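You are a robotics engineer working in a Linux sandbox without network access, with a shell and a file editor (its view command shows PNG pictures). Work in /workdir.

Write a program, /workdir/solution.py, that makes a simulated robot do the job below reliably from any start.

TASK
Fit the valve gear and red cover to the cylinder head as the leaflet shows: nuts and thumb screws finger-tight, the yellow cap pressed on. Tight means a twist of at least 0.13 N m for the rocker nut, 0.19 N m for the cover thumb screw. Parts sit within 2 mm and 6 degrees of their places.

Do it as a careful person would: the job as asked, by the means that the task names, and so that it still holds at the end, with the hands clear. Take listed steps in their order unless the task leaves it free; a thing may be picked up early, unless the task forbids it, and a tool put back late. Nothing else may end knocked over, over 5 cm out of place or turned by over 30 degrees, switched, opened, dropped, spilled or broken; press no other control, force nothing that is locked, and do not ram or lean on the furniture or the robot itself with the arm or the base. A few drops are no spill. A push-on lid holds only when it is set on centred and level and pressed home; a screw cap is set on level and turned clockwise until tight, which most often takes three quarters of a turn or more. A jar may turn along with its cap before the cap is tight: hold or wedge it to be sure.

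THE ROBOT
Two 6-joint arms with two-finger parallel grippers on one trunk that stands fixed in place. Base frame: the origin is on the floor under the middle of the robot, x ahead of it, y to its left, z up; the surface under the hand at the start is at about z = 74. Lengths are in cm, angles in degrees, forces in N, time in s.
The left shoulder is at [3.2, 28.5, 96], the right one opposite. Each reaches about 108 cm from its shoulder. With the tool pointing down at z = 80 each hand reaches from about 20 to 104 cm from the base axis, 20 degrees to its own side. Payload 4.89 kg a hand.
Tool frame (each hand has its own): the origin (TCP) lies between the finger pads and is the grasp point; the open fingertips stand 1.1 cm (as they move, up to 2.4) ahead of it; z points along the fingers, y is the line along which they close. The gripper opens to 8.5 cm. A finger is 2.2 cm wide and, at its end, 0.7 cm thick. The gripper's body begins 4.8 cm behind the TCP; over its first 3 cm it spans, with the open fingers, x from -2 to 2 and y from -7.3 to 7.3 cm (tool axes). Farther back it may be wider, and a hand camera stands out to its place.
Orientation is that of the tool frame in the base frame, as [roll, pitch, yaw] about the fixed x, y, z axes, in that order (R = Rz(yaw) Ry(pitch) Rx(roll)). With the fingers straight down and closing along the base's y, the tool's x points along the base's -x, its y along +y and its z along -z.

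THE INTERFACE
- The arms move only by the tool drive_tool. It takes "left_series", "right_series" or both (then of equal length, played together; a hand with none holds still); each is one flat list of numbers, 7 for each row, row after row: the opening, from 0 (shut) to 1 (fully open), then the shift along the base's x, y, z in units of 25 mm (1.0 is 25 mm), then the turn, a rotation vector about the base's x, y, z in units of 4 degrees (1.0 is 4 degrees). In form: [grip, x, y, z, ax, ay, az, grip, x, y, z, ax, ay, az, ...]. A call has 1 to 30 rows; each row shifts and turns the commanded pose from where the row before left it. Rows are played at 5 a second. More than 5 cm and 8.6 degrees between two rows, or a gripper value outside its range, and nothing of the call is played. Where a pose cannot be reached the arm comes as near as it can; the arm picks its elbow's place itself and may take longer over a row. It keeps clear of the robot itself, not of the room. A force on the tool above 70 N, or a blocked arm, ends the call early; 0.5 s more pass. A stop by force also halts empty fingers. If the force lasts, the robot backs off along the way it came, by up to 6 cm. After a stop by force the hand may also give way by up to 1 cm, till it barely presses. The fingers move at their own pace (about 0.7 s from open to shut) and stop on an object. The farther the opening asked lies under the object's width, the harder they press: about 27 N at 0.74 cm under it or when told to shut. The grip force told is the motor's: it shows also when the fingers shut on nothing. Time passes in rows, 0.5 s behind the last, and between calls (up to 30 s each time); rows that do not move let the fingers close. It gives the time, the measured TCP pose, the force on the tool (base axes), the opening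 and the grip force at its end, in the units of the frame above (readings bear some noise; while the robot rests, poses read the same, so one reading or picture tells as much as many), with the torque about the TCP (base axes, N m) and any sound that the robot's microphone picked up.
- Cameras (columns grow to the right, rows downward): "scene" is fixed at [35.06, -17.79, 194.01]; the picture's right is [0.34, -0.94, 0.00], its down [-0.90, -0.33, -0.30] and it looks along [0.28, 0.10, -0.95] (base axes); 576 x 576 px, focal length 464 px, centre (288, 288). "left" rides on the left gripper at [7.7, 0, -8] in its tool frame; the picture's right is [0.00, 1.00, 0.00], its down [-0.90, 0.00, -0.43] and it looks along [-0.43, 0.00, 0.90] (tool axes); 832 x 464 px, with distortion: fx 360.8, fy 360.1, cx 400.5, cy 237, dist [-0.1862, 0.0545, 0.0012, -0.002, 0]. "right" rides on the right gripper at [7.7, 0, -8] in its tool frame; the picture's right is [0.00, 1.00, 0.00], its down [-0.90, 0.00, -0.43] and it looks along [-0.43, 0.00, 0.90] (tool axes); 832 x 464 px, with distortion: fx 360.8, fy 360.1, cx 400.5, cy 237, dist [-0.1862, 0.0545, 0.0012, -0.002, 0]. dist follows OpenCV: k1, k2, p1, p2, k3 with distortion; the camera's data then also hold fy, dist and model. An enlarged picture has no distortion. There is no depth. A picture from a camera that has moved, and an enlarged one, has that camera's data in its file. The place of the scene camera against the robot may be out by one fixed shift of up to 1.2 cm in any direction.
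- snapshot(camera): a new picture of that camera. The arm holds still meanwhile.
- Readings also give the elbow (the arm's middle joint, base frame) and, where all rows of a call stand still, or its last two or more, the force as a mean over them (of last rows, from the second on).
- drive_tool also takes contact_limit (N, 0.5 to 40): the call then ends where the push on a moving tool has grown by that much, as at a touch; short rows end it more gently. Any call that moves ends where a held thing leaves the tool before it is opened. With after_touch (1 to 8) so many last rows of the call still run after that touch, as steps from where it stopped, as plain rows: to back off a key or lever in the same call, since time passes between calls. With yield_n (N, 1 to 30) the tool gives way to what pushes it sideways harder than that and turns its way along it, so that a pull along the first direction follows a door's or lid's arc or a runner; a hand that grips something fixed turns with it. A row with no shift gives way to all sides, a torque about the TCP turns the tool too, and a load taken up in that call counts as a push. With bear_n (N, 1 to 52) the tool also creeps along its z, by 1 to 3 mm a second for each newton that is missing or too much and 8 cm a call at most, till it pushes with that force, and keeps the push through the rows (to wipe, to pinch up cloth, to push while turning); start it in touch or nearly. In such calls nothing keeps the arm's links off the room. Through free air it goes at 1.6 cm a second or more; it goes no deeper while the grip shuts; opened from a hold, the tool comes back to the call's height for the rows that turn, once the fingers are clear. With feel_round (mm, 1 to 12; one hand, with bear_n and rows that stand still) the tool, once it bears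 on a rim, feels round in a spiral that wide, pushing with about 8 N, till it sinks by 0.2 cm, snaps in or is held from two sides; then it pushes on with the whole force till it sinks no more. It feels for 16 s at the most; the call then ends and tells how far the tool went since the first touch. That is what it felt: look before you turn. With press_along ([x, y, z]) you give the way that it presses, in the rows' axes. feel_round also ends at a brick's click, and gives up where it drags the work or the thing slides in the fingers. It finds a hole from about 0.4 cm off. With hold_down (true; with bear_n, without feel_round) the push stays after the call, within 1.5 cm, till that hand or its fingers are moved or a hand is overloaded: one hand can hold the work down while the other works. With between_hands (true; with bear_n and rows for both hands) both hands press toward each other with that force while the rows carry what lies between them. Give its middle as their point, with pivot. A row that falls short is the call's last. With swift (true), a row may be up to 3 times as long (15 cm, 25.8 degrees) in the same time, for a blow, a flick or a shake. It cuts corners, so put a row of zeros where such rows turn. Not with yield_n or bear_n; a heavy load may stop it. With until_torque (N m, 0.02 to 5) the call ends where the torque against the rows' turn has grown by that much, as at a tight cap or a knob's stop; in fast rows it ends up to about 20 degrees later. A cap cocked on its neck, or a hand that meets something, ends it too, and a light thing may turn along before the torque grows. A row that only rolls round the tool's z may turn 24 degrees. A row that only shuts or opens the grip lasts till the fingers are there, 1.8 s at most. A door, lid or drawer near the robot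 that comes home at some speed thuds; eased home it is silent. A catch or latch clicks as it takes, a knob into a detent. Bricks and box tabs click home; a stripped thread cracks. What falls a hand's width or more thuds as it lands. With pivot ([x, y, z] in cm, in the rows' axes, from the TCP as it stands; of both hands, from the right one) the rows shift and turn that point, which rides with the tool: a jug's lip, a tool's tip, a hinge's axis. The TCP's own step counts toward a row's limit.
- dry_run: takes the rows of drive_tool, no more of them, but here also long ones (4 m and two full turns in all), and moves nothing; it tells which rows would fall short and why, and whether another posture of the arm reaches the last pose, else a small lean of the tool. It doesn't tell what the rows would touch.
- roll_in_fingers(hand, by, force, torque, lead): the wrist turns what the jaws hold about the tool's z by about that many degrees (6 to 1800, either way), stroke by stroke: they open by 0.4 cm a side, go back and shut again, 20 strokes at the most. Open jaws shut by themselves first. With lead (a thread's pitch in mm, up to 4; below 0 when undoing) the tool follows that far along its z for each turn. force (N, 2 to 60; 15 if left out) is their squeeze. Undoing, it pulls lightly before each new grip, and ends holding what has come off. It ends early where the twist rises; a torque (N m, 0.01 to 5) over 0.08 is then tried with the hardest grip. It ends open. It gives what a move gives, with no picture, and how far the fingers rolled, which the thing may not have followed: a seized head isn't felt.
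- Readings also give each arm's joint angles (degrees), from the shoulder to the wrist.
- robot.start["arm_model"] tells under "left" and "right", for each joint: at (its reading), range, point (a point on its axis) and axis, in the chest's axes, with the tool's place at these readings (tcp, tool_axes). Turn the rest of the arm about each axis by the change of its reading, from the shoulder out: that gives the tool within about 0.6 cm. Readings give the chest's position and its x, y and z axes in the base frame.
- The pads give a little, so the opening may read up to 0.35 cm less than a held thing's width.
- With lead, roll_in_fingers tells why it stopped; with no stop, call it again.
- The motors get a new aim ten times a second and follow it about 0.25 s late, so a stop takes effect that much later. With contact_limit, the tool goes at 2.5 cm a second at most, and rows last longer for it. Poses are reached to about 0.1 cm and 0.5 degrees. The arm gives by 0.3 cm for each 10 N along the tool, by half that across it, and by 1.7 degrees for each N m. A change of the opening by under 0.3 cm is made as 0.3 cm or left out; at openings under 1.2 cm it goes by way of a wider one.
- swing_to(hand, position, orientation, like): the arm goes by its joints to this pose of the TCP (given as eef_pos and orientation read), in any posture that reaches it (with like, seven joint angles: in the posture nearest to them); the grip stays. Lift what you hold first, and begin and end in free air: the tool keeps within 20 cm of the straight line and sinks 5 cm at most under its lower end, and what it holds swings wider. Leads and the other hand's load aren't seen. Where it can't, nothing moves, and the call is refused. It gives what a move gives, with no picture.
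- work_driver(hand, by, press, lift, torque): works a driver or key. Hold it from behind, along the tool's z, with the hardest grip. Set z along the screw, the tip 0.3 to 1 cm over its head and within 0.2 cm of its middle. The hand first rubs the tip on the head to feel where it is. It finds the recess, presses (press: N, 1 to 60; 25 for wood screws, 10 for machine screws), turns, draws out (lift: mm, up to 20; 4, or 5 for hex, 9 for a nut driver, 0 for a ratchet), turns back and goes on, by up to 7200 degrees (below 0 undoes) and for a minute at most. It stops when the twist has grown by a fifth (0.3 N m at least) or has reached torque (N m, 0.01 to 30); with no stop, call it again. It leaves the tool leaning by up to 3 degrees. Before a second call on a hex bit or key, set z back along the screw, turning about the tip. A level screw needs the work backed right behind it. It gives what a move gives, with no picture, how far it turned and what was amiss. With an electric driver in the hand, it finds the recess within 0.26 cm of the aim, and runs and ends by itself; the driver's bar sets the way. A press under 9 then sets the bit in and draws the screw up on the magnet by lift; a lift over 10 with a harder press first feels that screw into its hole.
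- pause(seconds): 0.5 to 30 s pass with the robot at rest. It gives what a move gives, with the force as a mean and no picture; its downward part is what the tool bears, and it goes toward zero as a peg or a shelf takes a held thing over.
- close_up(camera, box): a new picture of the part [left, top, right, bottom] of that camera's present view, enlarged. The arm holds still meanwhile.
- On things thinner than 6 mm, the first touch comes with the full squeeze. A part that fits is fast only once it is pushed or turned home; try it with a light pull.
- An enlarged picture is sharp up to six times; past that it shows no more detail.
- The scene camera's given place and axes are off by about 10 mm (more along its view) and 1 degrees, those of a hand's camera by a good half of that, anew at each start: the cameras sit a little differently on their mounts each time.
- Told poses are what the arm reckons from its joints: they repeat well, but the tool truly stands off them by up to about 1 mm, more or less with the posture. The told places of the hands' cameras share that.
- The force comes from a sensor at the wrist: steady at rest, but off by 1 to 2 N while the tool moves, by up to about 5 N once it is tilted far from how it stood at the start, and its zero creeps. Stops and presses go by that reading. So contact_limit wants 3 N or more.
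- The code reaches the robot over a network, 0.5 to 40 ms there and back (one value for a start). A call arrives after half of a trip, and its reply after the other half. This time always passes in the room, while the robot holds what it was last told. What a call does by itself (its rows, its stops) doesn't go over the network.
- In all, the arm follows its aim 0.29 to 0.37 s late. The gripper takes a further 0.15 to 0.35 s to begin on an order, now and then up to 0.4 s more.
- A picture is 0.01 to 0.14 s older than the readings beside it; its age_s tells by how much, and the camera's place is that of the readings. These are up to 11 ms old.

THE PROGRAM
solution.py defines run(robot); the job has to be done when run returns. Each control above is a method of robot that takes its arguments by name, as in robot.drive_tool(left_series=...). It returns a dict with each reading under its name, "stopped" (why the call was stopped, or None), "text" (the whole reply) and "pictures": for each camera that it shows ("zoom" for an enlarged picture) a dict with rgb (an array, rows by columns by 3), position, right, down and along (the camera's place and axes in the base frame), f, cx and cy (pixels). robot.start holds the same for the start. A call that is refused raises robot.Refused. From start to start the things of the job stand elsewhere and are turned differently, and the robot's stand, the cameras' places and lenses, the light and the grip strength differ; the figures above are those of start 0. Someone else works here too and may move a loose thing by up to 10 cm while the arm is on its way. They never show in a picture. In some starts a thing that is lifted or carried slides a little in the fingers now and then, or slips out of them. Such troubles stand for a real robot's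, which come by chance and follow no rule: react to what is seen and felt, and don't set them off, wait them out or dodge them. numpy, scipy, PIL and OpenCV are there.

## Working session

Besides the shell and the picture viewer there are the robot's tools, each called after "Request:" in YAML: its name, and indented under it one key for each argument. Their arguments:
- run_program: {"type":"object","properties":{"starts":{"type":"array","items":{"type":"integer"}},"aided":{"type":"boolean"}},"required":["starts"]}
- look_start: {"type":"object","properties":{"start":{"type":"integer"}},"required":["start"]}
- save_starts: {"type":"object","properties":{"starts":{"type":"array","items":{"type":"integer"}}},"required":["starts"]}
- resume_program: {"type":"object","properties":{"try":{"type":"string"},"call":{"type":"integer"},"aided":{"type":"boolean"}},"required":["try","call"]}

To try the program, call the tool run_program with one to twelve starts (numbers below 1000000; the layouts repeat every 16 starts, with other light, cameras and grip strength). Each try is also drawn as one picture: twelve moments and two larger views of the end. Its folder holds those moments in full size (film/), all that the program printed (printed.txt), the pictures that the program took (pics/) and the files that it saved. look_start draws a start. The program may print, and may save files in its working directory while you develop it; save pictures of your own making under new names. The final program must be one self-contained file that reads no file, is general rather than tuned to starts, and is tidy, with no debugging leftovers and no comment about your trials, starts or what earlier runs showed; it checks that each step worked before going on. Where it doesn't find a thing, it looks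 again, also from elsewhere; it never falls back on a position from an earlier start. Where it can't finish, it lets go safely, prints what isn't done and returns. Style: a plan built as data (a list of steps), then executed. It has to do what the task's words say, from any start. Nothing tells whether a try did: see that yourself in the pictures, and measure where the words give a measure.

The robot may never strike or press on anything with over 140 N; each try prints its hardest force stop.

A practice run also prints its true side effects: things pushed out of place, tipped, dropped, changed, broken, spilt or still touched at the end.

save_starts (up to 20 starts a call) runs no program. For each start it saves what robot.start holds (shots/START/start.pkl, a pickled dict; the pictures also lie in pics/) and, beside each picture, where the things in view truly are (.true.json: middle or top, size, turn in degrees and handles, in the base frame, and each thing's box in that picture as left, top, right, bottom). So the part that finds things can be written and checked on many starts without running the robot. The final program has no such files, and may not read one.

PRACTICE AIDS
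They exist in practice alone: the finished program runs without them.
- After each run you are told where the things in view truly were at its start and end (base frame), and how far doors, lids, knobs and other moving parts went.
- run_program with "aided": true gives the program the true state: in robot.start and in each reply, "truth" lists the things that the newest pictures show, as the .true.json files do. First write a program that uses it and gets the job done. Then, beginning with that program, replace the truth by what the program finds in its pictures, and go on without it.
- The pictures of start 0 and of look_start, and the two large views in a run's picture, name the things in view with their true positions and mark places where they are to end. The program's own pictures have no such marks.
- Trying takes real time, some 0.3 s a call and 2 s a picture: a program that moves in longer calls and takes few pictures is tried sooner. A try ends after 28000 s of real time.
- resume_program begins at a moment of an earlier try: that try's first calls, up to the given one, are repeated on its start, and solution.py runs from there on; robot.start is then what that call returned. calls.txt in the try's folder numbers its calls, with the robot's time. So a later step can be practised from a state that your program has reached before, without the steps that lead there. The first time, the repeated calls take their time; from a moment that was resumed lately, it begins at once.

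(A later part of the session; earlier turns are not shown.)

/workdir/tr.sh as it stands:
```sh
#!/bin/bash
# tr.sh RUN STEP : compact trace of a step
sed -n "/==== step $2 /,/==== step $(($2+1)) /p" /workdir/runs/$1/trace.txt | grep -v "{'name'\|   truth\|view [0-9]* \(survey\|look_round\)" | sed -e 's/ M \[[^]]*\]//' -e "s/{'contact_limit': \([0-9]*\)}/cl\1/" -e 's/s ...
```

```bash
cd /workdir; ./tr.sh 034_start124 20 | head -70; echo; ./tr.sh 034_start121 19 | head -120 | cut -c1-150
```

```text
==== step 20 thumb screw call 652
653 l 1 [0. 0. 0.] -> [42.08,56.03,109.94] [179.9,-0.2,179.9] F [0.5,-0.3,-0.8] w 3.63 
654 r 6 [ 0. 0. 14.8] -> [72.0,-12.59,109.99] [-179.8,0.8,-131.2] F [-0.4,-0.4,-1.5] w 3.93 
655 r 16 [-30. -43.4 0. ] -> [42.02,-55.98,109.98] [179.9,0.0,180.0] F [0.2,-0.1,-1.8] w 3.93 
656 l 23 [ 13.8 -19. 0. ] -> [55.91,37.17,109.93] [179.8,-40.2,-73.3] F [-2.0,-0.3,-2.1] w 3.63 
657 l 28 [ 0. -0.1 -25.2] cl10 -> [55.94,37.16,84.72] [179.8,-40.2,-73.3] F [-1.5,-0.3,-1.9] w 3.63 
 view 174 sight
 fit thumb screw [58.74 27.69 74.25] yaw 107.6 axis [-0.3 0.94 0.14] moved [0.08 0.01 0. ] edges 0.64
659 l 14 [-0.1 -0.2 -5.5] cl8 -> [55.83,36.92,79.23] [179.8,-40.2,-72.3] F [-1.1,-1.1,-1.3] w 3.63 
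 view 175 sight
 fit thumb screw [58.75 27.7 74.25] yaw 107.6 axis [-0.3 0.94 0.14] moved [0.07 0.03 0. ] edges 0.59
661 l 9 [ 0. 0. -2.5] cl5 -> [55.84,36.92,76.67] [179.8,-40.2,-72.4] F [-1.5,-1.5,-1.6] w 3.63 
662 l 1 [0. 0. 0.] -> [55.84,36.92,76.67] [179.8,-40.2,-72.3] F [-1.6,-1.3,-1.3] w 3.63 
 view 176 sight
 fit thumb screw [58.73 27.69 74.25] yaw 107.3 axis [-0.3 0.95 0.14] moved [ 0.03 -0. 0. ] edges 0.61
664 l 1 [0. 0. 0.] -> [55.84,36.92,76.67] [179.8,-40.2,-72.3] F [-1.5,-1.3,-1.2] w 2.65 
665 l 3 [0. 0. 4.] -> [55.82,36.92,80.66] [179.7,-40.2,-72.3] F [-0.9,-0.8,-2.9] w 2.6 
666 l 24 [ 9.04 -17.79 18. ] -> [64.91,19.12,98.7] [-145.7,15.5,-149.8] F [-1.0,-0.7,-2.3] w 2.65 
667 l 12 [ 6.2 -12.2 0.1] -> [71.09,6.95,98.75] [179.8,41.5,164.8] F [-0.1,-0.4,-0.9] w 2.65 
 view 177 sight_load
 fit thumb screw [72.03 6.68 88.82] yaw -15.1 axis [0.01 0. 1. ] moved [ 0. -0.05 -0.01] edges 0.40
 load [ 0.04 -0.01 1.6 ] shift [ 0.01 -0.01 0. ] turn [ 0.2 -0.1 -0.2]
 view 178 sight_work
 fit cover [71.98 -3. 79.77] yaw -0.2 axis [0. 0. 1.] moved [-0.08 -0.03 0. ] edges 0.76
670 l 3 [-0.1 -0.1 0. ] -> [71.04,6.83,98.75] [179.8,41.5,164.8] F [-0.6,-0.6,-1.6] w 2.65 
671 l 30 [ 0. 0. -5.93] cl5 -> [70.99,6.86,96.52] [179.9,42.0,164.8] F [-0.5,-1.3,-0.1] w 2.65 TOUCH14
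672 l 5 [0. 0. 0.] {'bear_n': 8,'press_along': [0.0,0.0,-1.0],'feel_round': 3} -> [70.98,6.82,95.65] [179.7,42.1,168.6] F [-0.6,-0.5,-0.5] w 2.65 stopped in row 5 (left h
673 l 30 [ 0. 0. -6.] cl5 -> [70.92,6.81,95.6] [179.8,42.5,168.6] F [-0.6,-1.5,-0.2] w 2.65 TOUCH4
674 l 9 [0. 0. 3.2] -> [71.01,6.84,98.82] [-179.9,42.1,168.8] F [0.1,-1.4,-1.4] w 2.65 
675 l 3 [0. 0. 0.] -> [71.0,6.81,98.86] [179.9,41.4,164.7] F [-0.6,-0.6,-1.3] w 2.65 
 view 179 sight_load
 fit thumb screw [71.94 6.54 88.95] yaw -15.2 axis [0.01 0. 1. ] moved [0.01 0.02 0.02] edges 0.29
 load [0.03 0.01 1.59] shift [-0.02 0.01 -0.01] turn [-0. -0. 0.]
 view 180 sight_work
 fit cover [71.99 -3.02 79.77] yaw -0.2 axis [0. 0. 1.] moved [ 0.01 -0.02 0. ] edges 0.77
678 l 30 [ 0. 0. -5.87] cl5 -> [70.97,6.84,95.64] [179.9,41.9,164.7] F [-0.3,-0.9,-0.2] w 2.65 TOUCH19
679 l 5 [0. 0. 0.] {'bear_n': 8,'press_along': [0.0,0.0,-1.0],'feel_round': 3} -> [70.8,6.81,91.24] [178.7,49.8,165.7] F [0.3,-1.5,2.0] w 2.65 the left tool went since th
680 l 6 [0. 0. 0.9] -> [70.8,6.81,92.09] [178.7,49.7,165.7] F [-0.2,-1.8,-1.8] w 2.65 
681 l 13 [ 0. 0. -2.5] cl5 -> [70.8,6.81,89.69] [178.4,49.9,166.0] F [0.0,-1.2,1.5] w 2.65 
682 l 21 [0. 0. 9.2] -> [70.79,6.81,98.78] [178.4,49.5,166.0] F [-0.5,-1.1,-2.1] w 2.65 
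683 l 4 [0.2 0. 0. ] -> [70.96,6.83,98.75] [180.0,41.9,164.6] F [-0.8,-1.0,-1.2] w 2.65 
 view 181 sight_load
 fit thumb screw [72.31 6.65 88.98] yaw -16.7 axis [-0.02 -0.01 1. ] moved [ 0.02 0.03 -0. ] edges 0.09
 load [-0.17 0.01 1.59] shift [-0.2 0.01 0. ] turn [-0.1 -0.9 1.9]
 view 182 sight_work
 fit cover [72. -3. 79.77] yaw -0.2 axis [0. 0. 1.] moved [0.01 0.01 0. ] edges 0.76
686 l 3 [-0.1 0.1 -0.1] -> [70.94,6.9,98.63] [-178.3,40.7,165.7] F [0.5,-0.6,-0.9] w 2.65 
687 l 30 [ 0. 0. -5.93] cl5 -> [70.9,6.91,92.65] [-178.3,40.7,165.7] F [-0.5,-0.9,-1.0] w 2.65 
688 l 16 [ 0. 0. -3.17] cl5 -> [70.84,6.92,89.69] [-178.3,41.2,165.7] F [0.1,-0.7,0.9] w 2.65 TOUCH16
689 l 20 [0. 0. 8.9] -> [70.88,6.93,98.5] [-178.3,41.1,165.7] F [-0.8,-1.1,-1.2] w 2.65 
690 l 3 [0. 0. 2.] -> [70.89,6.9,100.53] [-178.3,41.1,165.7] F [-0.7,-0.7,-1.5] w 2.65 
691 l 18 [-4.1 19.1 0. ] -> [66.76,25.95,100.54] [179.0,-41.3,-178.1] F [-0.4,-1.1,-1.4] w 2.65 
692 l 24 [ 0.1 0. -21. ] cl10 -> [66.74,25.92,84.59] [179.0,-41.3,-178.1] F [0.7,-0.8,0.7] w 2.65 TOUCH18
693 l 6 [0. 0. 6.] -> [66.71,25.93,90.52] [179.0,-41.3,-178.1] F [0.3,-0.6,-1.3] w 2.65 
694 l 5 [-1.9 6.1 0. ] -> [64.81,32.03,90.56] [178.2,-41.1,-177.6] F [0.2,-1.3,-0.9] w 2.65 
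695 l 13 [ 0. 0. -11.] cl10 -> [64.87,32.03,84.57] [178.2,-41.0,-177.6] F [0.6,-0.5,-0.3] w 2.65 TOUCH8
696 l 6 [0. 0. 6.] -> [64.85,32.04,90.51] [178.2,-41.1,-177.6] F [0.7,-0.8,-1.6] w 2.65 
697 l 4 [ 4. -2.1 0. ] -> [68.83,29.93,90.48] [178.2,-41.1,-177.6] F [-0.1,-0.5,-0.6] w 2.65 
698 l 13 [ 0. 0.1 -10.9] cl10 -> [68.9,29.96,84.54] [178.3,-41.1,-177.6] F [0.4,-0.8,0.5] w 2.65 TOUCH8
699 l 6 [0. 0. 6.] -> [68.88,29.96,90.53] [178.2,-41.1,-177.6] F [0.0,-0.9,-1.4] w 2.65 
700 l 4 [-4.1 0. 0. ] -> [64.75,30.06,90.52] [178.9,-40.9,-177.5] F [0.3,-1.1,-1.4] w 2.65 
701 l 13 [ 0.1 -0.1 -10.9] cl10 -> [64.8,29.93,84.55] [178.9,-40.9,-177.5] F [0.8,-1.0,0.3] w 2.65 TOUCH7
702 l 6 [0. 0. 6.] -> [64.82,29.91,90.5] [178.9,-41.0,-177.5] F [0.2,-0.6,-1.7] w 2.65 
703 l 4 [4. 0.1 0. ] -> [68.78,30.06,90.49] [178.2,-41.1,-177.6] F [0.0,-0.5,-1.7] w 2.65 
704 l 13 [ 0. -0.1 -10.9] cl10 -> [68.82,29.99,84.51] [178.2,-41.0,-177.6] F [0.5,-1.6,0.5] w 2.65 TOUCH8
705 l 6 [0. 0. 6.] -> [68.79,29.98,90.46] [178.2,-41.1,-177.6] F [-0.1,-1.1,-1.2] w 2.65 
706 l 4 [-4. 0. 0.] -> [64.81,29.98,90.46] [178.2,-41.1,-177.6] F [1.3,-1.2,-0.8] w 2.65 
707 l 13 [ 0. 0. -10.9] cl10 -> [64.83,29.98,84.48] [178.2,-41.1,-177.6] F [0.5,-0.8,0.0] w 2.65 TOUCH8
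708 l 6 [0. 0. 6.] -> [64.82,29.98,90.49] [178.4,-41.4,-177.7] F [0.0,-1.1,-1.3] w 2.65 
709 l 4 [4. 0. 0.] -> [68.78,29.97,90.41] [179.1,-41.2,-178.1] F [-0.5,-1.0,-1.2] w 2.65 

==== step 19 thumb screw call 945
946 l 1 [0. 0. 0.] -> [41.93,55.97,110.0] [179.8,0.1,-179.8] F [0.6,0.5,0.2] w 3.64 
947 r 6 [ 0. 0. 15.2] -> [67.14,1.97,110.05] [179.9,0.0,164.8] F [0.5,-0.8,0.1] w 4.28 
948 r 24 [-25.1 -58. 0. ] -> [42.08,-56.09,110.06] [179.9,0.2,180.0] F [0.2,-0.6,0.0] w 4.28 
949 l 17 [ 17.1 -28. 0. ] -> [59.0,27.9,109.93] [-180.0,-39.6,-179.8] F [2.3,2.7,0.0] w 3.64 
950 l 28 [ 0. 0.1 -25.2] cl10 -> [59.04,27.92,84.75] [-180.0,-39.6,-179.8] F [2.5,2.4,0.3] w 3.64 
 view 260 sight
 fit thumb screw [49.42 28.01 74.25] yaw 1.9 axis [0.99 0.03 0.14] moved [ 0.02 -0.08 0. ] edges 0.67
952 l 14 [ 0.1 0.4 -5.5] cl8 -> [59.14,28.27,79.29] [-180.0,-39.7,-178.3] F [2.7,2.1,0.2] w 3.64 
 view 261 sight
 fit thumb screw [49.41 28.12 74.25] yaw 1.2 axis [0.99 0.02 0.14] moved [-0.01 0.03 0. ] edges 0.66
954 l 3 [0. 0.1 0. ] -> [59.13,28.39,79.3] [180.0,-39.7,-178.8] F [2.5,2.4,-0.1] w 3.64 
955 l 3 [ 0. -0.1 0. ] -> [59.15,28.26,79.29] [180.0,-39.7,-178.8] F [2.6,2.4,0.1] w 3.64 
956 l 3 [0. 0.1 0. ] -> [59.14,28.4,79.29] [180.0,-39.7,-178.8] F [2.5,2.3,0.1] w 3.64 
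957 l 9 [ 0. 0. -2.5] cl5 -> [59.15,28.39,76.76] [180.0,-39.7,-178.8] F [2.7,2.3,0.7] w 3.64 
958 l 1 [0. 0. 0.] -> [59.16,28.39,76.78] [180.0,-39.7,-178.8] F [2.5,2.3,0.5] w 3.64 
 view 262 sight
 fit thumb screw [49.44 28.05 74.25] yaw 1.7 axis [0.99 0.03 0.14] moved [0.03 0.06 0. ] edges 0.57
960 l 1 [0. 0. 0.] -> [59.16,28.4,76.78] [180.0,-39.7,-178.8] F [2.7,2.6,0.8] w 2.64 
961 l 3 [0. 0. 4.] -> [59.15,28.41,80.72] [179.6,-39.8,-178.6] F [2.4,2.2,-0.9] w 2.64 
962 l 21 [ 4.19 -21.43 18. ] -> [63.34,6.89,98.75] [-167.1,6.5,165.2] F [1.6,-0.1,-0.2] w 2.64 
963 l 3 [0. 0. 0.2] -> [63.34,6.9,98.96] [-167.1,6.4,165.2] F [1.5,-0.5,-0.4] w 2.64 
964 l 11 [ 2.7 -14. 0. ] -> [66.01,-7.06,98.9] [-179.9,41.9,150.2] F [1.3,-0.4,-0.7] w 2.64 
 view 263 sight_load
 fit thumb screw [66.98 -7.68 88.94] yaw -29.9 axis [0. 0.01 1. ] moved [-0. -0.05 0.03] edges 0.34
 load [-0. 0.01 1.7 ] shift [-0.03 0.01 -0.02] turn [ 0.3 -0.1 -0.3]
 view 264 sight_work
 fit cover [66.97 1.98 79.89] yaw -0.0 axis [0. 0. 1.] moved [-0.1 0.03 0. ] edges 0.80
967 l 3 [0. 0. 0.1] -> [66.01,-7.08,99.01] [179.4,42.0,150.2] F [1.0,-0.5,-1.0] w 2.64 
968 l 30 [ 0. 0. -5.87] cl5 -> [66.03,-7.11,96.73] [179.4,42.1,150.2] F [1.0,-0.8,0.9] w 2.64 TOUCH15
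969 l 5 [0. 0. 0.] {'bear_n': 8,'press_along': [0.0,0.0,-1.0],'feel_round': 3} -> [66.38,-7.85,89.89] [-174.6,42.7,152.0] F [1.5,-1.1,1.6] w 2.64 stop
970 l 1 [ 0. 0. -0.1] cl5 -> [66.37,-7.85,89.89] [-174.7,42.7,152.0] F [1.5,-1.2,2.7] w 2.64 
971 l 21 [0. 0. 9.1] -> [66.36,-7.82,98.9] [-174.6,42.6,152.1] F [1.4,-1.1,-0.7] w 2.64 
972 l 3 [-0.4 0.7 0.1] -> [65.95,-7.11,99.04] [179.7,42.0,149.7] F [1.2,-1.0,-0.6] w 2.64 
 view 265 sight_load
 fit thumb screw [68.3 -8.46 89.31] yaw -30.8 axis [-0.15 0.09 0.99] moved [-0.01 -0.06 0.04] edges 0.41
 load [-0.13 0.01 1.67] shift [-0.13 -0.01 -0.02] turn [ 0.3 -9.7 0.7]
 view 266 sight_work
 fit cover [66.96 2.07 79.89] yaw 0.0 axis [0. 0. 1.] moved [-0. 0.1 0. ] edges 0.80
975 l 4 [0.1 0.1 0. ] -> [66.07,-7.01,99.02] [179.9,32.3,149.9] F [1.4,-0.9,-0.2] w 2.64 
 view 267 sight_load
 fit thumb screw [66.99 -7.48 88.99] yaw -30.7 axis [-0. -0. 1.] moved [0.03 0.06 0.01] edges 0.45
 load [-0.14 0.01 1.67] shift [-0.01 0.01 -0.01] turn [-0.3 0. 0.2]
 view 268 sight_work
 fit cover [66.97 2.08 79.89] yaw 0.1 axis [0. 0. 1.] moved [0. 0.01 0. ] edges 0.83
978 l 30 [ 0. 0. -5.93] cl5 -> [66.1,-7.06,97.04] [179.9,32.4,149.9] F [1.2,-0.9,1.4] w 2.64 TOUCH13
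979 l 5 [0. 0. 0.] {'bear_n': 8,'press_along': [0.0,0.0,-1.0],'feel_round': 3} -> [66.14,-6.94,96.3] [180.0,32.4,152.9] F [-2.3,-0.7,7.7] w 2.64 the l
980 l 6 [0. 0. 0.9] -> [66.26,-6.93,96.82] [180.0,32.4,152.9] F [0.3,-0.8,-0.6] w 2.64 
981 l 30 [ 0. 0. -5.91] cl5 -> [66.22,-6.92,96.28] [179.9,32.2,152.8] F [0.8,-0.7,0.8] w 2.64 TOUCH6
982 l 8 [0. 0. 2.7] -> [66.24,-6.94,98.96] [179.9,32.2,152.8] F [1.1,-0.3,-1.0] w 2.64 
983 l 3 [-0.1 -0.1 0.1] -> [66.18,-7.01,99.05] [179.9,32.2,150.7] F [1.0,-0.4,-0.5] w 2.64 
 view 269 sight_load
 fit thumb screw [67.83 -7.52 89.2 ] yaw -32.8 axis [-0.06 -0.01 1. ] moved [0.03 0.03 0.01] edges 0.39
 load [-0.44 -0.01 1.66] shift [-0.3 -0.02 -0. ] turn [-0.3 -2.7 3.7]
 view 270 sight_work
 fit cover [66.97 2.08 79.89] yaw 0.2 axis [0. 0. 1.] moved [ 0.01 -0. 0. ] edges 0.83
986 l 3 [-0.2 0.1 -0.1] -> [65.99,-6.98,98.92] [-177.5,29.2,152.1] F [1.0,-0.8,-0.4] w 2.64 
987 l 3 [0. 0.1 0. ] -> [65.95,-6.84,98.92] [-177.5,29.2,152.1] F [1.0,-0.7,-0.3] w 2.64 
 view 271 sight_load
 fit thumb screw [66.99 -7.39 88.98] yaw -32.8 axis [-0. -0.01 1. ] moved [ 0.03 0.05 -0. ] edges 0.37
 load [-0.44 0.02 1.67] shift [0. 0.03 0. ] turn [-0.1 0. 0.1]
 view 272 sight_work
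 fit cover [66.96 2.08 79.89] yaw 0.2 axis [0. 0. 1.] moved [-0.02 -0. 0. ] edges 0.84
990 l 3 [ 0. -0.1 0. ] -> [66.01,-6.98,98.91] [-177.5,29.2,152.1] F [1.1,-0.3,-0.5] w 2.64 
991 l 3 [-0.1 0.1 0. ] -> [65.85,-6.87,98.97] [-177.5,29.2,152.1] F [1.0,-0.5,-0.3] w 2.64 
992 l 3 [0.1 0. 0. ] -> [66.0,-6.86,98.98] [-177.5,29.2,152.1] F [1.0,-0.4,-0.5] w 2.64 
993 l 30 [ 0. 0. -5.87] cl5 -> [65.99,-6.9,93.07] [-177.1,29.5,152.0] F [1.5,-2.0,0.4] w 2.64 TOUCH30
994 l 5 [0. 0. 0.] {'bear_n': 8,'press_along': [0.0,0.0,-1.0],'feel_round': 3} -> [65.83,-6.99,90.05] [-177.4,30.6,149.7] F [4.3,1.3,6.8] w 2.64 the l
995 l 6 [0. 0. 0.9] -> [65.6,-7.1,90.51] [-177.0,29.5,148.9] F [1.3,-1.0,-0.7] w 2.64 
996 l 4 [ 0. 0. -0.7] cl5 -> [65.61,-7.14,90.12] [-177.0,29.7,148.9] F [1.2,-0.8,1.2] w 2.64 TOUCH4
997 l 20 [0. 0. 8.9] -> [65.63,-7.11,98.92] [-177.0,29.7,148.9] F [1.2,-1.0,-0.8] w 2.64 
998 l 27 [ -2.6 -18.8 0. ] -> [63.15,-25.86,98.89] [174.6,-52.2,7.0] F [-0.3,0.4,-1.3] w 2.64 
999 l 22 [ -0.1 -0.1 -19.3] cl10 -> [63.03,-25.83,83.7] [174.5,-52.2,7.1] F [-0.2,0.6,-1.2] w 2.64 TOUCH18
1000 l 6 [0. 0. 6.] -> [63.07,-25.86,89.75] [174.5,-52.2,7.1] F [-0.5,0.5,-1.7] w 2.64 
1001 l 3 [ 0. -0.1 0. ] -> [63.1,-26.02,89.7] [174.6,-52.2,7.6] F [-0.5,0.7,-1.8] w 2.64 
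1002 l 13 [ -0.1 0.1 -10.1] cl10 -> [62.96,-25.91,79.62] [174.5,-52.4,7.6] F [-0.3,0.6,0.9] w 2.64 
 view 273 sight_load
 fit thumb screw [ 72.11 -25.82 75.27] yaw -177.3 axis [-0.95 -0.02 0.33] moved [-0.04 -0.1 -0.09] edges 0.44
 load [-0.66 0.03 1.66] shift [-0.21 0.01 -0.01] turn [ -0.5 -11.1 -5. ]
1004 l 20 [ 0. 0. -4.] cl5 -> [62.9,-25.93,77.26] [174.5,-52.4,7.6] F [-0.1,0.2,1.1] w 2.64 TOUCH15
1005 l 1 [0. 0. 0.] -> [62.9,-25.93,77.26] [174.5,-52.4,7.6] F [0.0,0.4,-0.8] w 3.52 
1006 l 6 [0. 0. 5.] -> [62.91,-25.87,82.2] [174.5,-52.4,7.6] F [-0.3,0.2,-1.6] w 3.52 
1007 l 7 [ 0. 0. 21.5] -> [62.93,-25.85,103.73] [174.9,-52.3,7.2] F [-0.4,0.3,-1.5] w 3.52 
1008 l 30 [-12. 34.59 -0.09] -> [50.93,8.6,103.71] [-177.6,-10.9,167.5] F [1.6,0.8,-0.2] w 3.52 
1009 l 4 [-0.8 2.31 -0.01] -> [50.2,10.93,103.71] [179.9,-14.8,180.0] F [1.3,0.6,0.1] w 3.52 
1010 l 1 [0. 0. 0.] -> [50.2,10.93,103.71] [179.9,-14.8,180.0] F [1.2,0.5,0.2] w 8.52 
1012 l 10 [-0.1 26.1 0. ] -> [50.13,37.03,103.71] [-179.8,-14.8,179.7] F [0.8,0.8,-0.1] w 8.52 
1014 l 7 [22. 0. 0.] -> [72.09,36.93,103.69] [-179.8,-14.8,179.6] F [0.7,0.9,-0.2] w 8.52 
1016 l 8 [ 0. -25.9 0. ] -> [72.07,11.06,103.66] [-179.8,-14.8,179.7] F [1.3,1.2,-0.1] w 8.52 
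1018 l 3 [0. 0. 2.] -> [72.04,11.08,105.75] [-179.8,-14.8,179.6] F [1.0,1.1,-0.2] w 8.52 
1019 l 7 [11.7 -0.1 -0.1] -> [83.77,10.94,105.64] [-179.9,0.3,179.7] F [0.6,0.1,0.2] w 8.52 
1021 l 8 [ 2.4 26.1 0. ] -> [86.17,37.13,105.59] [179.9,-3.6,179.6] F [0.8,0.5,0.0] w 8.52 
1022 l 3 [ 0. -0.1 -0.7] -> [86.14,36.98,104.94] [179.9,-3.6,179.6] F [0.8,0.4,0.5] w 8.52 
1024 l 4 [0. 0. 5.1] -> [86.14,36.97,109.97] [179.9,-3.6,179.6] F [1.1,0.8,-0.1] w 8.52 
1025 l 13 [-44.1 19. 0. ] -> [42.04,55.98,110.04] [-179.8,0.3,179.9] F [0.6,0.2,-0.3] w 8.52 
1026 r 19 [ 7.2 44.2 0. ] -> [49.2,-11.89,109.99] [-180.0,-14.9,179.9] F [0.2,-1.7,-0.5] w 4.28 
1027 r 4 [ 0.1 0. -5.6] -> [49.34,-11.89,104.46] [-180.0,-14.9,179.9] F [0.4,-2.1,0.5] w 4.24 
1028 r 1 [0. 0. 0.] -> [49.34,-11.89,104.46] [-180.0,-14.9,179.9] F [0.5,-1.9,0.3] w 8.52 
1030 r 10 [ -0.1 -26. 0. ] -> [49.25,-37.89,104.5] [179.8,-14.7,-179.9] F [1.3,-1.4,-0.2] w 8.52 
1032 r 7 [22. 0. 0.] -> [71.26,-37.9,104.47] [179.8,-14.7,-179.9] F [1.3,-2.4,-0.6] w 8.52 
1034 r 8 [ 0. 26. 0.] -> [71.2,-11.85,104.43] [179.7,-14.7,-179.8] F [0.9,-2.0,0.1] w 8.52 
1036 r 3 [0. 0. 1.7] -> [71.2,-11.89,106.14] [179.7,-14.7,-179.9] F [0.3,-1.8,-0.6] w 8.52 
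1037 r 7 [11.5 0. 0. ] -> [82.67,-11.93,106.15] [180.0,0.1,-179.9] F [0.7,-0.5,0.0] w 8.52 
1039 r 8 [ 2.5 -26. 0. ] -> [85.27,-37.91,106.1] [179.8,-3.7,-179.8] F [0.9,-0.7,-0.1] w 8.52 
1040 r 3 [-0.1 0. -0.7] -> [85.13,-37.92,105.5] [179.8,-3.7,-179.8] F [0.9,-0.5,-0.6] w 8.52 
 stock 
 cap [ 53.48 -23.29 75.1 ] 1.16 
 thumb screw [ 63.88 -26.17 75.47] [-0.99 -0.03 0.14] 1.16 
 thumb screw [56.24 36.3 75.47] [-0.02 0.99 0.14] 1.10
1042 l 1 [0. 0. 0.] -> [42.08,56.0,110.0] [-179.8,0.2,179.9] F [0.3,-0.1,0.0] w 3.6 
1043 r 3 [0. 0. 4.5] -> [85.11,-37.89,109.97] [179.8,-3.6,-179.8] F [0.7,-0.7,0.5] w 8.52 
1044 r 13 [-43.1 -18.1 0. ] -> [41.98,-56.06,109.97] [179.8,0.1,-180.0] F [0.0,-0.7,0.3] w 8.52 
1045 l 30 [ 15.15 -60.15 0. ] -> [57.02,-3.99,109.99] [162.5,-23.9,39.0] F [-0.1,-0.2,-0.6] w 3.6 
1046 l 13 [ 5.55 -22.05 0. ] -> [62.54,-26.02,110.01] [-180.0,-39.9,1.5] F [-0.7,0.1,-0.8] w 3.6 
1047 l 3 [ 0.3 -0.2 0. ] -> [62.83,-26.25,110.0] [180.0,-39.8,1.6] F [-0.8,0.0,-0.7] w 3.6 
1048 l 28 [ 0. 0.1 -25.2] cl10 -> [62.87,-26.2,84.84] [-180.0,-39.9,1.6] F [-0.6,0.1,-0.5] w 3.6 
 view 286 sight
 fit thumb screw [ 72.51 -25.71 74.25] yaw -177.8 axis [-0.99 -0.04 0.14] moved [0.02 0. 0. ] edges 0.70
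1050 l 14 [ 0. 0.1 -5.6] cl8 -> [62.86,-26.09,79.18] [-180.0,-39.9,2.1] F [-0.6,0.0,-0.6] w 3.6 
 view 287 sight
```

```bash
cd /workdir; export OMP_NUM_THREADS=1; grep -n "^67[0-9] \|^68[0-9] " runs/034_start124/trace.txt | cut -c1-420 | sed -n '2,12p'; grep -n "^969 \|^979 \|^994 " runs/034_start121/trace.txt | cut -c1-600; python v.py 034_start124 177 179 181 178 crop; cat src/20_shapes* | grep -n -i -B1 -A8 "SCREW\|NUT =" | head -90
```

```text
891:671 drive l 30 [ 0.    0.   -5.93] {'contact_limit': 5} -> [70.99, 6.86, 96.52] [179.9, 42.0, 164.8] F [-0.5, -1.3, -0.1] M [0.19, -0.17, 0.14] w 2.65 stopped in row 14 (left hand): the force on the tool changed t 2052.9
892:672 drive l 5 [0. 0. 0.] {'bear_n': 8, 'press_along': [0.0, 0.0, -1.0], 'feel_round': 3} -> [70.98, 6.82, 95.65] [179.7, 42.1, 168.6] F [-0.6, -0.5, -0.5] M [0.16, -0.14, 0.06] w 2.65 stopped in row 5 (left hand): it sank and bears again, or is the left tool went since the first touch: [0.04, -0.02, -0.85] t 2065.6
893:673 drive l 30 [ 0.  0. -6.] {'contact_limit': 5} -> [70.92, 6.81, 95.6] [179.8, 42.5, 168.6] F [-0.6, -1.5, -0.2] M [0.24, -0.1, 0.11] w 2.65 stopped in row 4 (left hand): the force on the tool changed  t 2066.9
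894:674 drive l 9 [0.  0.  3.2]  -> [71.01, 6.84, 98.82] [-179.9, 42.1, 168.8] F [0.1, -1.4, -1.4] M [0.21, -0.09, 0.1] w 2.65  t 2069.3
895:675 drive l 3 [0. 0. 0.]  -> [71.0, 6.81, 98.86] [179.9, 41.4, 164.7] F [-0.6, -0.6, -1.3] M [0.15, -0.12, 0.05] w 2.65  t 2070.7
901:678 drive l 30 [ 0.    0.   -5.87] {'contact_limit': 5} -> [70.97, 6.84, 95.64] [179.9, 41.9, 164.7] F [-0.3, -0.9, -0.2] M [0.17, -0.04, 0.06] w 2.65 stopped in row 19 (left hand): the force on the tool changed t 2075.6
902:679 drive l 5 [0. 0. 0.] {'bear_n': 8, 'press_along': [0.0, 0.0, -1.0], 'feel_round': 3} -> [70.8, 6.81, 91.24] [178.7, 49.8, 165.7] F [0.3, -1.5, 2.0] M [0.21, -0.22, 0.16] w 2.65  the left tool went since the first touch: [-0.14, -0.01, -4.36] t 2085.3
903:680 drive l 6 [0.  0.  0.9]  -> [70.8, 6.81, 92.09] [178.7, 49.7, 165.7] F [-0.2, -1.8, -1.8] M [0.26, -0.14, 0.17] w 2.65  t 2087.2
904:681 drive l 13 [ 0.   0.  -2.5] {'contact_limit': 5} -> [70.8, 6.81, 89.69] [178.4, 49.9, 166.0] F [0.0, -1.2, 1.5] M [0.18, -0.28, 0.2] w 2.65  t 2090.5
905:682 drive l 21 [0.  0.  9.2]  -> [70.79, 6.81, 98.78] [178.4, 49.5, 166.0] F [-0.5, -1.1, -2.1] M [0.16, -0.21, 0.09] w 2.65  t 2095.4
906:683 drive l 4 [0.2 0.  0. ]  -> [70.96, 6.83, 98.75] [180.0, 41.9, 164.6] F [-0.8, -1.0, -1.2] M [0.18, -0.18, 0.09] w 2.65  t 2096.9
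1231:969 drive l 5 [0. 0. 0.] {'bear_n': 8, 'press_along': [0.0, 0.0, -1.0], 'feel_round': 3} -> [66.38, -7.85, 89.89] [-174.6, 42.7, 152.0] F [1.5, -1.1, 1.6] M [0.08, 0.12, 0.03] w 2.64 stopped in row 5 (left hand): it sank and bears again, or is the left tool went since the first touch: [0.37, -0.74, -6.8] t 2740.4
1247:979 drive l 5 [0. 0. 0.] {'bear_n': 8, 'press_along': [0.0, 0.0, -1.0], 'feel_round': 3} -> [66.14, -6.94, 96.3] [180.0, 32.4, 152.9] F [-2.3, -0.7, 7.7] M [-0.1, -0.02, 0.0] w 2.64  the left tool went since the first touch: [0.08, 0.08, -0.71] t 2770.3
1268:994 drive l 5 [0. 0. 0.] {'bear_n': 8, 'press_along': [0.0, 0.0, -1.0], 'feel_round': 3} -> [65.83, -6.99, 90.05] [-177.4, 30.6, 149.7] F [4.3, 1.3, 6.8] M [0.02, -0.05, 0.09] w 2.64  the left tool went since the first touch: [-0.11, -0.01, -0.37] t 2813.7
271-
272:NUT = Shape(
273-    "nut",
274-    edges=np.vstack([rib(corner, span(0.2, 1.2, 0.25), turn(60 * k * Z) @ X, turn(60 * (k + 1) * Z) @ X)
275-                     for k, corner in enumerate(hexagon(0.85))] + [rows for face in (1, -1) for rows in (
276-        polygon(hexagon(0.85), 0.7 + 0.6 * face, face, wall=True), polygon(hexagon(0.767), 0.7 + 0.7 * face, face))]
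277-        + [circle(0.427, 1.4, count=36), circle(0.55, 0, face=-1, count=24), circle(0.427, 0.12, face=-1, count=12)]),
278-    solids=[np.array([[*corner, z] for corner in hexagon(0.85) for z in (0, 1.4)])],
279-    tints={GREY | RED: circle(0.62, 1.4, count=12)[:, :3]},         # it mirrors the cover
280-    mark=0.8, rests=(0, 90, 180), symmetry=60, fair=0.72,
--
295-
296:SCREW = Shape(
297:    "thumb screw",
298-    edges=np.vstack([round_rim(0.24, span(0.2, 1.3, 0.14)), round_rim(0.26, span(1.7, 7.2, 0.42)),
299-                     round_rim(1.375, span(8.2, 9.05, 0.12)), circle(1.15, 9.33, wall=True, count=22)]
300-                    + [circle(radius, z, face=-1, wall=True, count=count)
301-                       for radius, z, count in ((0.22, 0.17, 14), (0.22, 1.45, 6), (0.78, 7.48, 16), (1.37, 8.05, 22))]),
302-    solids=[np.vstack([drum(1.38, (8.05, 9.35), sides=12), drum(0.8, [7.5], sides=12)])]
303-    + [drum(0.25, (1.9 * k, 1.9 * k + 1.9)) for k in range(4)],
304-    tints={DARK: circle(0.6, 8.7, count=8)[:, :3], MAT: grid([0], (-1, 1), span(-0.5, 5.5, 1))},
305-    mark=8.7, rests=(81.9, 180), leans=(93, 104, *range(70, 10, -6)), symmetry=0, fair=0.55, tinge=0.15,
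python3.13: can't open file '/workdir/v.py': [Errno 2] No such file or directory
```

View /workdir/view/a.png

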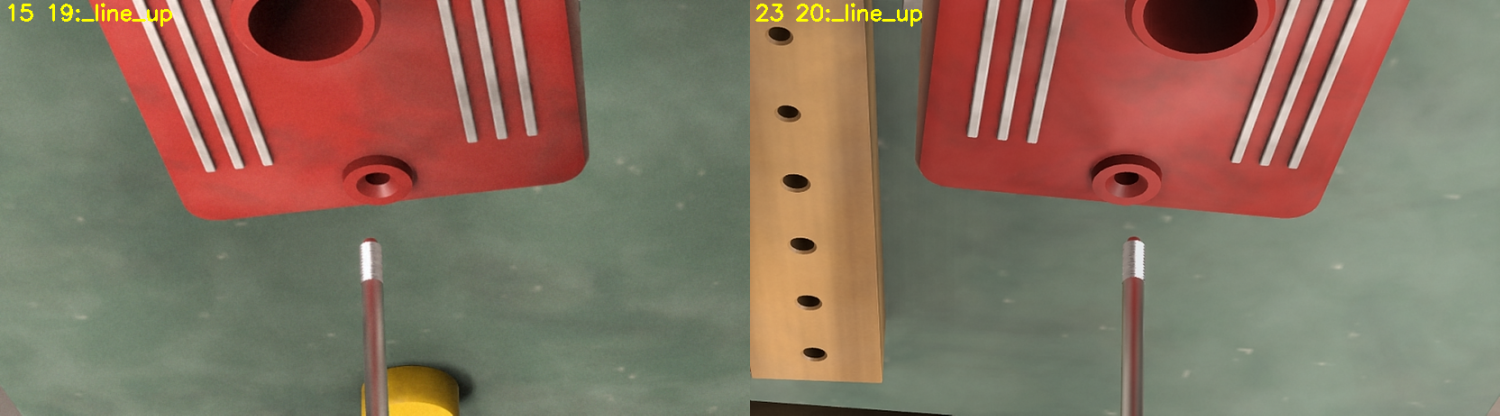

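```bash
cd /workdir/dev; export OMP_NUM_THREADS=1; cat v.py | head -40; python v.py 034_start124 177 179 181 178 180 182 c3
```

```text
# v.py RUN idx... : sheet of views with the last fits drawn
from off import *
SH={s.name:s for s in (HEAD,LEAFLET,BLOCK,PUSHROD,ROCKER,COLLAR,NUT,COVER,SCREW,CAP)}
def fits(run):
    out={}
    with open(f'/workdir/runs/{run}/fits.pkl','rb') as f:
        while True:
            try: i,n,p,R=pickle.load(f)
            except EOFError: return out
            if n in SH: out.setdefault(i,{})[n]=Thing(SH[n],Pose(p,R))
def full(run): return run if os.path.isdir(f'/workdir/runs/{run}') else os.path.basename(glob.glob(f'/workdir/runs/{run}*')[0])
if __name__=='__main__':
    run=full(sys.argv[1]); idx=[]
    for a in sys.argv[2:]:
        if a[0].isdigit(): idx+=list(range(int(a.split('-')[0]),int(a.split('-')[-1])+1))
    F=fits(run); ims=[]
    for v in run_views(run,idx=idx):
        im=show(v,[] if 'raw' in sys.argv else F.get(v.index,{}).values(),mask='mask' in sys.argv)
        if 'crop' in sys.argv:
            h,w=im.shape[:2]; im=np.ascontiguousarray(im[:,(w-h)//2:(w+h)//2]); cv2.putText(im,f'{v.index} {v.tag}',(5,h-10),0,.8,(0,255,255),2)
        ims.append(im)
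    cols=next((int(a[1:]) for a in sys.argv if a[0]=='c' and a[1:].isdigit()),3)
    sheet(ims,'/workdir/view/a.png',cols)
```

View /workdir/view/a.png

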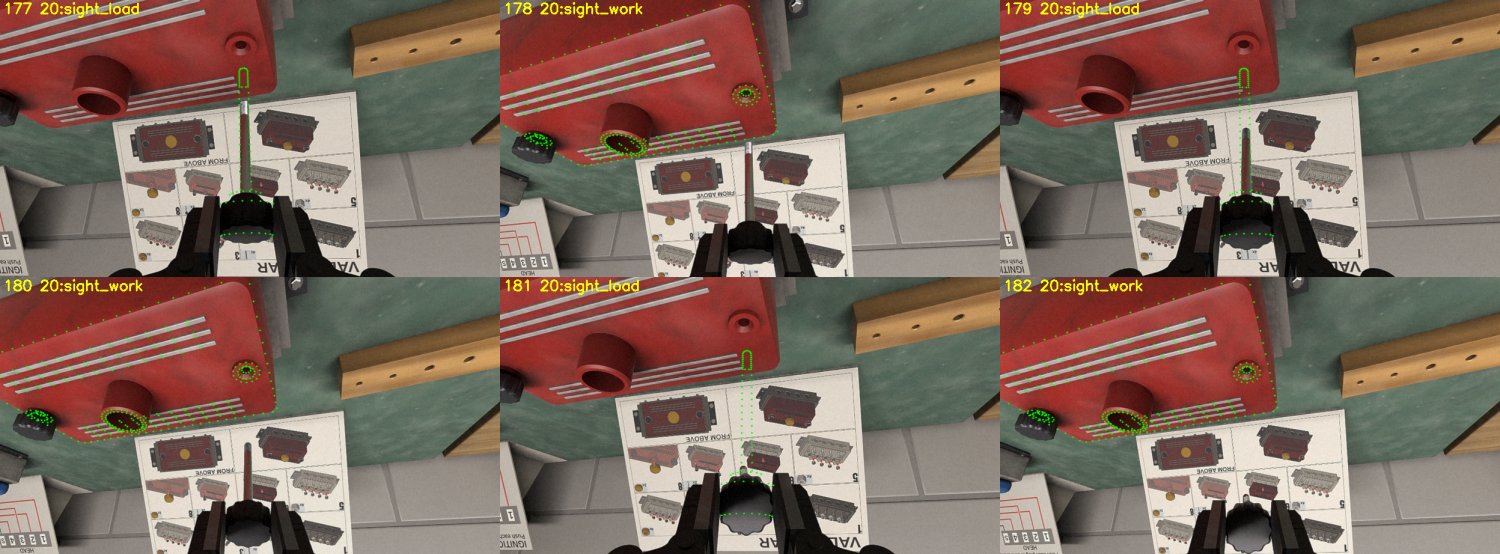

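```bash
cd /workdir; for r in runs/032_start1* runs/033* runs/034_start1*; do for s in 19 20; do echo -n "$(basename $r) $s: "; ./tr.sh $(basename $r) $s | awk '/sight_work/{f=1} f&&/cl5|bear_n/{ match($0,/-> \[[^]]*\] \[[^]]*\]/); t=substr($0,RSTART+3,RLENGTH-3); split(t,a,/[],[]/); printf "%s%s(p%s) ", ($0~/bear_n/?"B":""), a[4], a[7]; n++; if(n>5) exit}'; echo; done; done
```

```text
032_start110 19: 92.89(p41.2) 90.75(p41.3) 90.75(p-0.1) 
032_start110 20: 92.83(p40.9) 90.51(p40.5) 90.66(p0.2) 
032_start111 19: 92.85(p40.2) 90.42(p40.3) 90.76(p0.0) 
032_start111 20: 92.83(p40.7) 90.38(p40.8) 90.62(p0.0) 
032_start112 19: 92.94(p40.2) 90.45(p40.3) 90.77(p0.4) 
032_start112 20: 96.64(p40.7) B90.29(p40.7) 90.33(p39.9) 90.77(p0.1) 
032_start113 19: 92.79(p39.8) 90.45(p39.4) 90.7(p-0.1) 
032_start113 20: 92.72(p40.9) 90.43(p40.6) 90.64(p0.0) 
032_start114 19: 92.76(p40.8) 90.38(p40.8) 90.73(p0.0) 
032_start114 20: 92.85(p40.8) 90.77(p40.8) B90.74(p41.6) 90.75(p41.6) 97.24(p40.8) B90.75(p41.5) 
032_start115 19: 
032_start115 20: 
032_start116 19: 92.96(p40.6) 90.43(p40.7) 90.8(p0.1) 
032_start116 20: 96.33(p56.9) B90.02(p57.3) 90.01(p56.9) 90.8(p0.2) 
032_start117 19: 92.84(p40.6) 90.42(p40.5) 90.72(p-0.1) 
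032_start117 20: 92.8(p40.9) 90.47(p40.8) 90.67(p-0.1) 
032_start118 19: 96.84(p40.4) B90.42(p41.2) 90.42(p41.2) 90.79(p-0.2) 
032_start118 20: 96.27(p54.1) B95.91(p54.8) 95.94(p54.2) 95.88(p56.2) B95.45(p56.5) 95.49(p56.0) 
032_start119 19: 96.33(p56.5) B89.96(p56.9) 89.96(p56.9) 90.86(p0.0) 
032_start119 20: 96.18(p54.7) B96.1(p55.4) 95.82(p55.0) 77.21(p-25.9) 76.72(p-40.0) 96.74(p40.7) 
033_start118 19: 92.93(p40.4) 90.42(p40.5) 90.78(p0.2) 
033_start118 20: 92.88(p41.0) 90.43(p41.1) 90.72(p-0.2) 
034_start120 19: 92.76(p41.7) 90.41(p41.6) 90.68(p-0.4) 
034_start120 20: 92.88(p41.2) 90.41(p41.2) 90.66(p0.0) 
034_start121 19: 96.73(p42.1) B89.89(p42.7) 89.89(p42.7) 97.04(p32.4) B96.3(p32.4) 96.28(p32.2) 
034_start121 20: 96.78(p41.2) B90.39(p41.9) 90.38(p42.0) 90.84(p-0.1) 
034_start122 19: 92.96(p41.0) 90.58(p41.1) 90.66(p-0.1) 
034_start122 20: 92.78(p41.6) 90.44(p41.7) 90.68(p0.0) 
034_start123 19: 92.89(p41.4) 90.39(p41.4) 90.61(p0.1) 
034_start123 20: 94.34(p29.5) B90.71(p29.9) 90.71(p30.0) 90.65(p0.1) 
034_start124 19: 92.45(p40.9) 89.99(p41.0) 90.64(p0.1) 
034_start124 20: 96.52(p42.0) B95.65(p42.1) 95.6(p42.5) 95.64(p41.9) B91.24(p49.8) 89.69(p49.9) 
034_start125 19: 92.28(p41.7) 89.9(p41.8) 90.65(p0.2) 
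034_start125 20: 92.68(p30.0) 90.37(p30.0) 90.7(p-0.4) 
034_start126 19: 92.86(p41.4) 90.49(p41.4) 90.61(p-0.4) 
034_start126 20: 92.84(p41.4) 90.37(p41.3) 90.72(p0.0) 
034_start127 19: 
034_start127 20: 
034_start128 19: 92.89(p41.2) 90.43(p41.3) 90.83(p0.1) 
034_start128 20: 92.95(p40.8) 90.44(p40.8) 90.81(p0.0) 
034_start129 19: 
034_start129 20: 
```

```bash
cd /workdir; export OMP_NUM_THREADS=1; ./tr.sh 034_start129 14 | grep -v "^[0-9]* [lr] " | head -40 | cut -c1-140; echo; ./tr.sh 034_start127 15 | grep -v "^[0-9]* [lr] " | head -60 | cut -c1-140; grep -n "stock" -A12 runs/034_start129/trace.txt | grep nut | head -12
```

```text
==== step 14 nut call 454
 view 129 sight
 fit nut [ 71.52 -29.59 74. ] yaw -2.5 axis [0. 0. 1.] moved [ 0.02 -0.02 0. ] edges 0.82
 view 130 sight
 fit nut [ 71.54 -29.58 74. ] yaw -2.5 axis [0. 0. 1.] moved [0.02 0.01 0. ] edges 0.72
 view 131 sight
 fit nut [ 71.18 -29.94 74. ] yaw -29.4 axis [0. 0. 1.] moved [0. 0. 0.] edges 0.00
<exam v152 [ 72. -29. 74.] nut [ 71.5 -29.6 74.8] tilt 0 1.09 nut [ 71.5 -29.6 74.6] tilt 180 0.99
 stock 
 cover [ 63.89 -44.57 82.7 ] 1.09 
 cap [ 45.63 -50.75 75.1 ] 1.13 
 thumb screw [52.97 14.99 75.47] [-0.97 -0.2 0.14] 1.09 
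 nut [ 41.98 -26.38 74.8 ] 1.07 
 thumb screw [45.22 19.23 75.47] [0.64 0.76 0.14] 0.99 
 nut [ 71.53 -29.58 74.8 ] 1.09
 view 152 sight
 fit nut [ 71.53 -29.59 74. ] yaw -2.5 axis [-0. 0. 1.] moved [ 0. -0.01 0. ] edges 0.82
 view 153 sight
 fit nut [ 71.54 -29.56 74. ] yaw -2.5 axis [-0. 0. 1.] moved [0.01 0.02 0. ] edges 0.72
 view 154 sight
 fit nut [ 71.18 -29.92 74. ] yaw -29.4 axis [0. 0. 1.] moved [0. 0. 0.] edges 0.00
<exam v171 [ 72. -29. 74.] nut [ 71.5 -29.6 74.8] tilt 0 0.99 nut [ 71.5 -29.6 74.6] tilt 180 0.89
 stock 
 cover [ 63.9 -44.56 82.7 ] 1.10 
 cap [ 45.66 -50.81 75.1 ] 1.14 
 nut [ 42.05 -26.37 74.8 ] 1.07 
 thumb screw [52.92 15.01 75.47] [-0.97 -0.2 0.14] 1.06 
 thumb screw [45.16 19.3 75.47] [0.65 0.75 0.14] 0.90 
 nut [ 71.53 -29.58 74.8 ] 0.99
 view 171 sight
 fit nut [ 71.54 -29.6 74. ] yaw -2.6 axis [0. 0. 1.] moved [ 0.01 -0.01 0. ] edges 0.82
 view 172 sight
 fit nut [ 71.53 -29.57 74. ] yaw -2.4 axis [0. 0. 1.] moved [-0. 0.03 0. ] edges 0.75
 view 173 sight
 fit nut [ 71.17 -29.93 74. ] yaw -29.4 axis [0. 0. 1.] moved [0. 0. 0.] edges 0.00
<exam v194 [ 72. -29. 74.] nut [ 71.5 -29.6 74.8] tilt 0 0.89 nut [ 71.5 -29.6 74.6] tilt 180 0.75
 stock 
 cover [ 63.89 -44.56 82.7 ] 1.09 
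 cap [ 45.65 -50.73 75.1 ] 1.13 
 thumb screw [52.95 15. 75.47] [-0.97 -0.2 0.14] 1.09 

==== step 15 nut call 1018
 view 304 sight
 fit nut [ 54.01 -30.22 74.86] yaw 75.9 axis [ 0.24 0.97 -0. ] moved [-0.02 0.03 0. ] edges 0.45
 view 305 sight
 fit nut [ 53.99 -30.24 74.86] yaw 75.0 axis [ 0.26 0.97 -0. ] moved [-0.02 0.04 0. ] edges 0.46
 view 306 sight
 fit nut [ 53.91 -30.29 74.86] yaw 74.6 axis [ 0.27 0.96 -0. ] moved [ 0.02 -0.01 0. ] edges 0.36
 view 307 sight
 fit nut [ 54.03 -30.32 74.86] yaw 88.5 axis [ 0.03 1. -0. ] moved [-0.08 0.03 0. ] edges 0.25
<exam v328 [ 54. -29. 74.] nut [ 54.1 -29. 74.9] tilt 90 0.70 nut [ 53.9 -29. 74.6] tilt 180 0.27
<exam v332 [ 68. -34. 74.] nut [ 66.6 -35. 74.9] tilt 90 0.18 nut [ 68.1 -35.1 74.9] tilt 90 0.17
<exam v336 [ 71. -35. 74.] nut [ 70.3 -35.6 74.9] tilt 90 0.32 nut [ 70.1 -35.3 74.9] tilt 90 0.17
<exam v340 [ 58. -34. 74.] nut [ 58.4 -34.7 74.9] tilt 90 0.25 nut [ 57.1 -34.3 74.9] tilt 90 0.24
<exam v344 [69. -7. 74.] nut [69.8 -7.8 74.9] tilt 90 0.32 nut [69.5 -7.4 74.9] tilt 90 0.25
<exam v348 [ 62. -19. 80.] nut [ 66.1 -16.1 80.6] tilt 96 0.36 nut [ 66.4 -20.7 80.3] tilt 177 0.32
<exam v352 [62. -7. 80.] nut [ 66.5 -10.9 80.3] tilt 179 0.41 nut [ 66.6 -10.8 80.5] tilt 2 0.39
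 stock 
 cover [ 66.21 -40.67 82.7 ] 1.09 
 cap [ 45.98 -15.51 75.1 ] 1.13 
 thumb screw [49.3 22.21 75.47] [-0.96 -0.24 0.14] 1.08 
 thumb screw [77.16 -6.34 75.47] [0.97 0.2 0.14] 1.03 
 nut [ 54.13 -29.03 74.85] [ 0.99 -0.14 0. ] 0.70
 view 352 sight
 fit nut [ 53.99 -30.2 74.85] yaw 75.9 axis [0.24 0.97 0. ] moved [0.01 0.04 0. ] edges 0.46
 view 353 sight
 fit nut [ 54. -30.23 74.85] yaw 79.0 axis [0.19 0.98 0. ] moved [-0.04 0.08 0. ] edges 0.45
 view 354 sight
 fit nut [ 53.99 -30.29 74.85] yaw 78.6 axis [0.2 0.98 0. ] moved [-0.06 -0.01 0. ] edges 0.32
 view 355 sight
 fit nut [ 53.99 -30.33 74.85] yaw 86.4 axis [0.06 1. 0. ] moved [-0.07 0.07 0. ] edges 0.24
<exam v373 [43. 34. 74.] nut [40.3 34.5 74.9] tilt 90 0.15 nut [41. 34.5 74.9] tilt 90 0.10
<exam v375 [93. -1. 74.] nut [91.9 -1.4 74.9] tilt 90 0.54 nut [94.4 -1.1 74.9] tilt 90 0.53
<exam v379 [ 54. -29. 74.] nut [ 54.1 -29. 74.9] tilt 90 0.60 nut [ 54.1 -29. 74.6] tilt 180 0.16
<exam v381 [83. -2. 74.] nut [83.3 -2.6 74.9] tilt 90 0.90 nut [84.5 -2.4 74.9] tilt 90 0.72
<exam v385 [ 62. -19. 80.] nut [ 66.5 -20.6 80.3] tilt 179 0.36 nut [ 66.6 -20.6 80.5] tilt 3 0.35
<exam v389 [62. -7. 80.] nut [ 66.5 -10.8 80.3] tilt 178 0.39 nut [64.7 -9.8 80.6] tilt 92 0.36
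 stock 
 cover [ 66.23 -40.63 82.7 ] 1.06 
 cap [ 45.93 -15.48 75.1 ] 1.13 
 thumb screw [49.29 22.19 75.47] [-0.96 -0.24 0.14] 1.03 
 thumb screw [77.11 -6.25 75.47] [0.97 0.22 0.14] 0.95 
 nut [ 54.14 -29.02 74.85] [ 0.99 -0.15 0. ] 0.60
 view 389 sight
 fit nut [ 53.98 -30.24 74.85] yaw 76.2 axis [0.24 0.97 0. ] moved [-0.01 0.11 0. ] edges 0.45
 view 390 sight
 fit nut [ 53.32 -28.94 74.85] yaw -6.0 axis [ 0.99 -0.1 0. ] moved [-0.01 0.06 0. ] edges 0.40
 view 391 sight
 fit nut [ 54.03 -30.23 74.85] yaw 77.2 axis [0.22 0.98 0. ] moved [0.03 0.02 0. ] edges 0.45
 view 392 sight
 fit nut [ 53.99 -30.25 74.85] yaw 79.5 axis [0.18 0.98 0. ] moved [-0.02 0.05 0. ] edges 0.45
<exam v413 [ 54. -29. 74.] nut [ 54.2 -29. 74.9] tilt 90 0.47 nut [ 53.9 -29. 74.6] tilt 180 0.10
<exam v417 [70. -7. 74.] nut [69.7 -7.8 74.9] tilt 90 0.33 nut [71.8 -6.4 74.9] tilt 90 0.26
<exam v421 [ 72. -35. 74.] nut [ 70.2 -35.6 74.9] tilt 90 0.22 nut [ 71.5 -35.5 74.9] tilt 90 0.15
<exam v425 [ 62. -34. 74.] nut [ 61.4 -34.9 74.9] tilt 90 0.21 nut [ 60.5 -34.6 74.9] tilt 90 0.17
<exam v429 [ 49. -16. 74.] nut [ 47.5 -16.6 74.9] tilt 90 0.72 nut [ 48.1 -15.1 74.9] tilt 90 0.59
<exam v433 [ 62. -19. 80.] nut [ 66.2 -16.2 80.6] tilt 94 0.38 nut [ 66.5 -20.6 80.5] tilt 2 0.37
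<exam v437 [62. -7. 80.] nut [ 66.5 -11. 80.3] tilt 179 0.41 nut [66.5 -6.2 80.5] tilt 4 0.34
 stock 
 cover [ 66.21 -40.66 82.7 ] 1.09 
 cap [ 45.98 -15.5 75.1 ] 1.13 
145-      nut [ 71.56 -29.58  74.8 ]  1.08 
147-      nut [ 42.04 -26.37  74.8 ]  1.06 
688-      nut [ 41.98 -26.38  74.8 ]  1.07 
690-      nut [ 71.53 -29.58  74.8 ]  1.09
695-    fit nut [ 71.53 -29.59  74.  ] yaw -2.5 axis [-0.  0.  1.] moved [ 0.   -0.01  0.  ] edges 0.82
754-      nut [ 42.05 -26.37  74.8 ]  1.07 
757-      nut [ 71.53 -29.58  74.8 ]  0.99
762-    fit nut [ 71.54 -29.6   74.  ] yaw -2.6 axis [0. 0. 1.] moved [ 0.01 -0.01  0.  ] edges 0.82
839-      nut [ 42.   -26.39  74.8 ]  1.07 
841-      nut [ 71.52 -29.57  74.8 ]  0.89
846-    fit nut [ 71.54 -29.57  74.  ] yaw -2.0 axis [-0.  0.  1.] moved [ 0.02 -0.    0.  ] edges 0.83
981-      nut [ 42.02 -26.37  74.8 ]  1.06 
```

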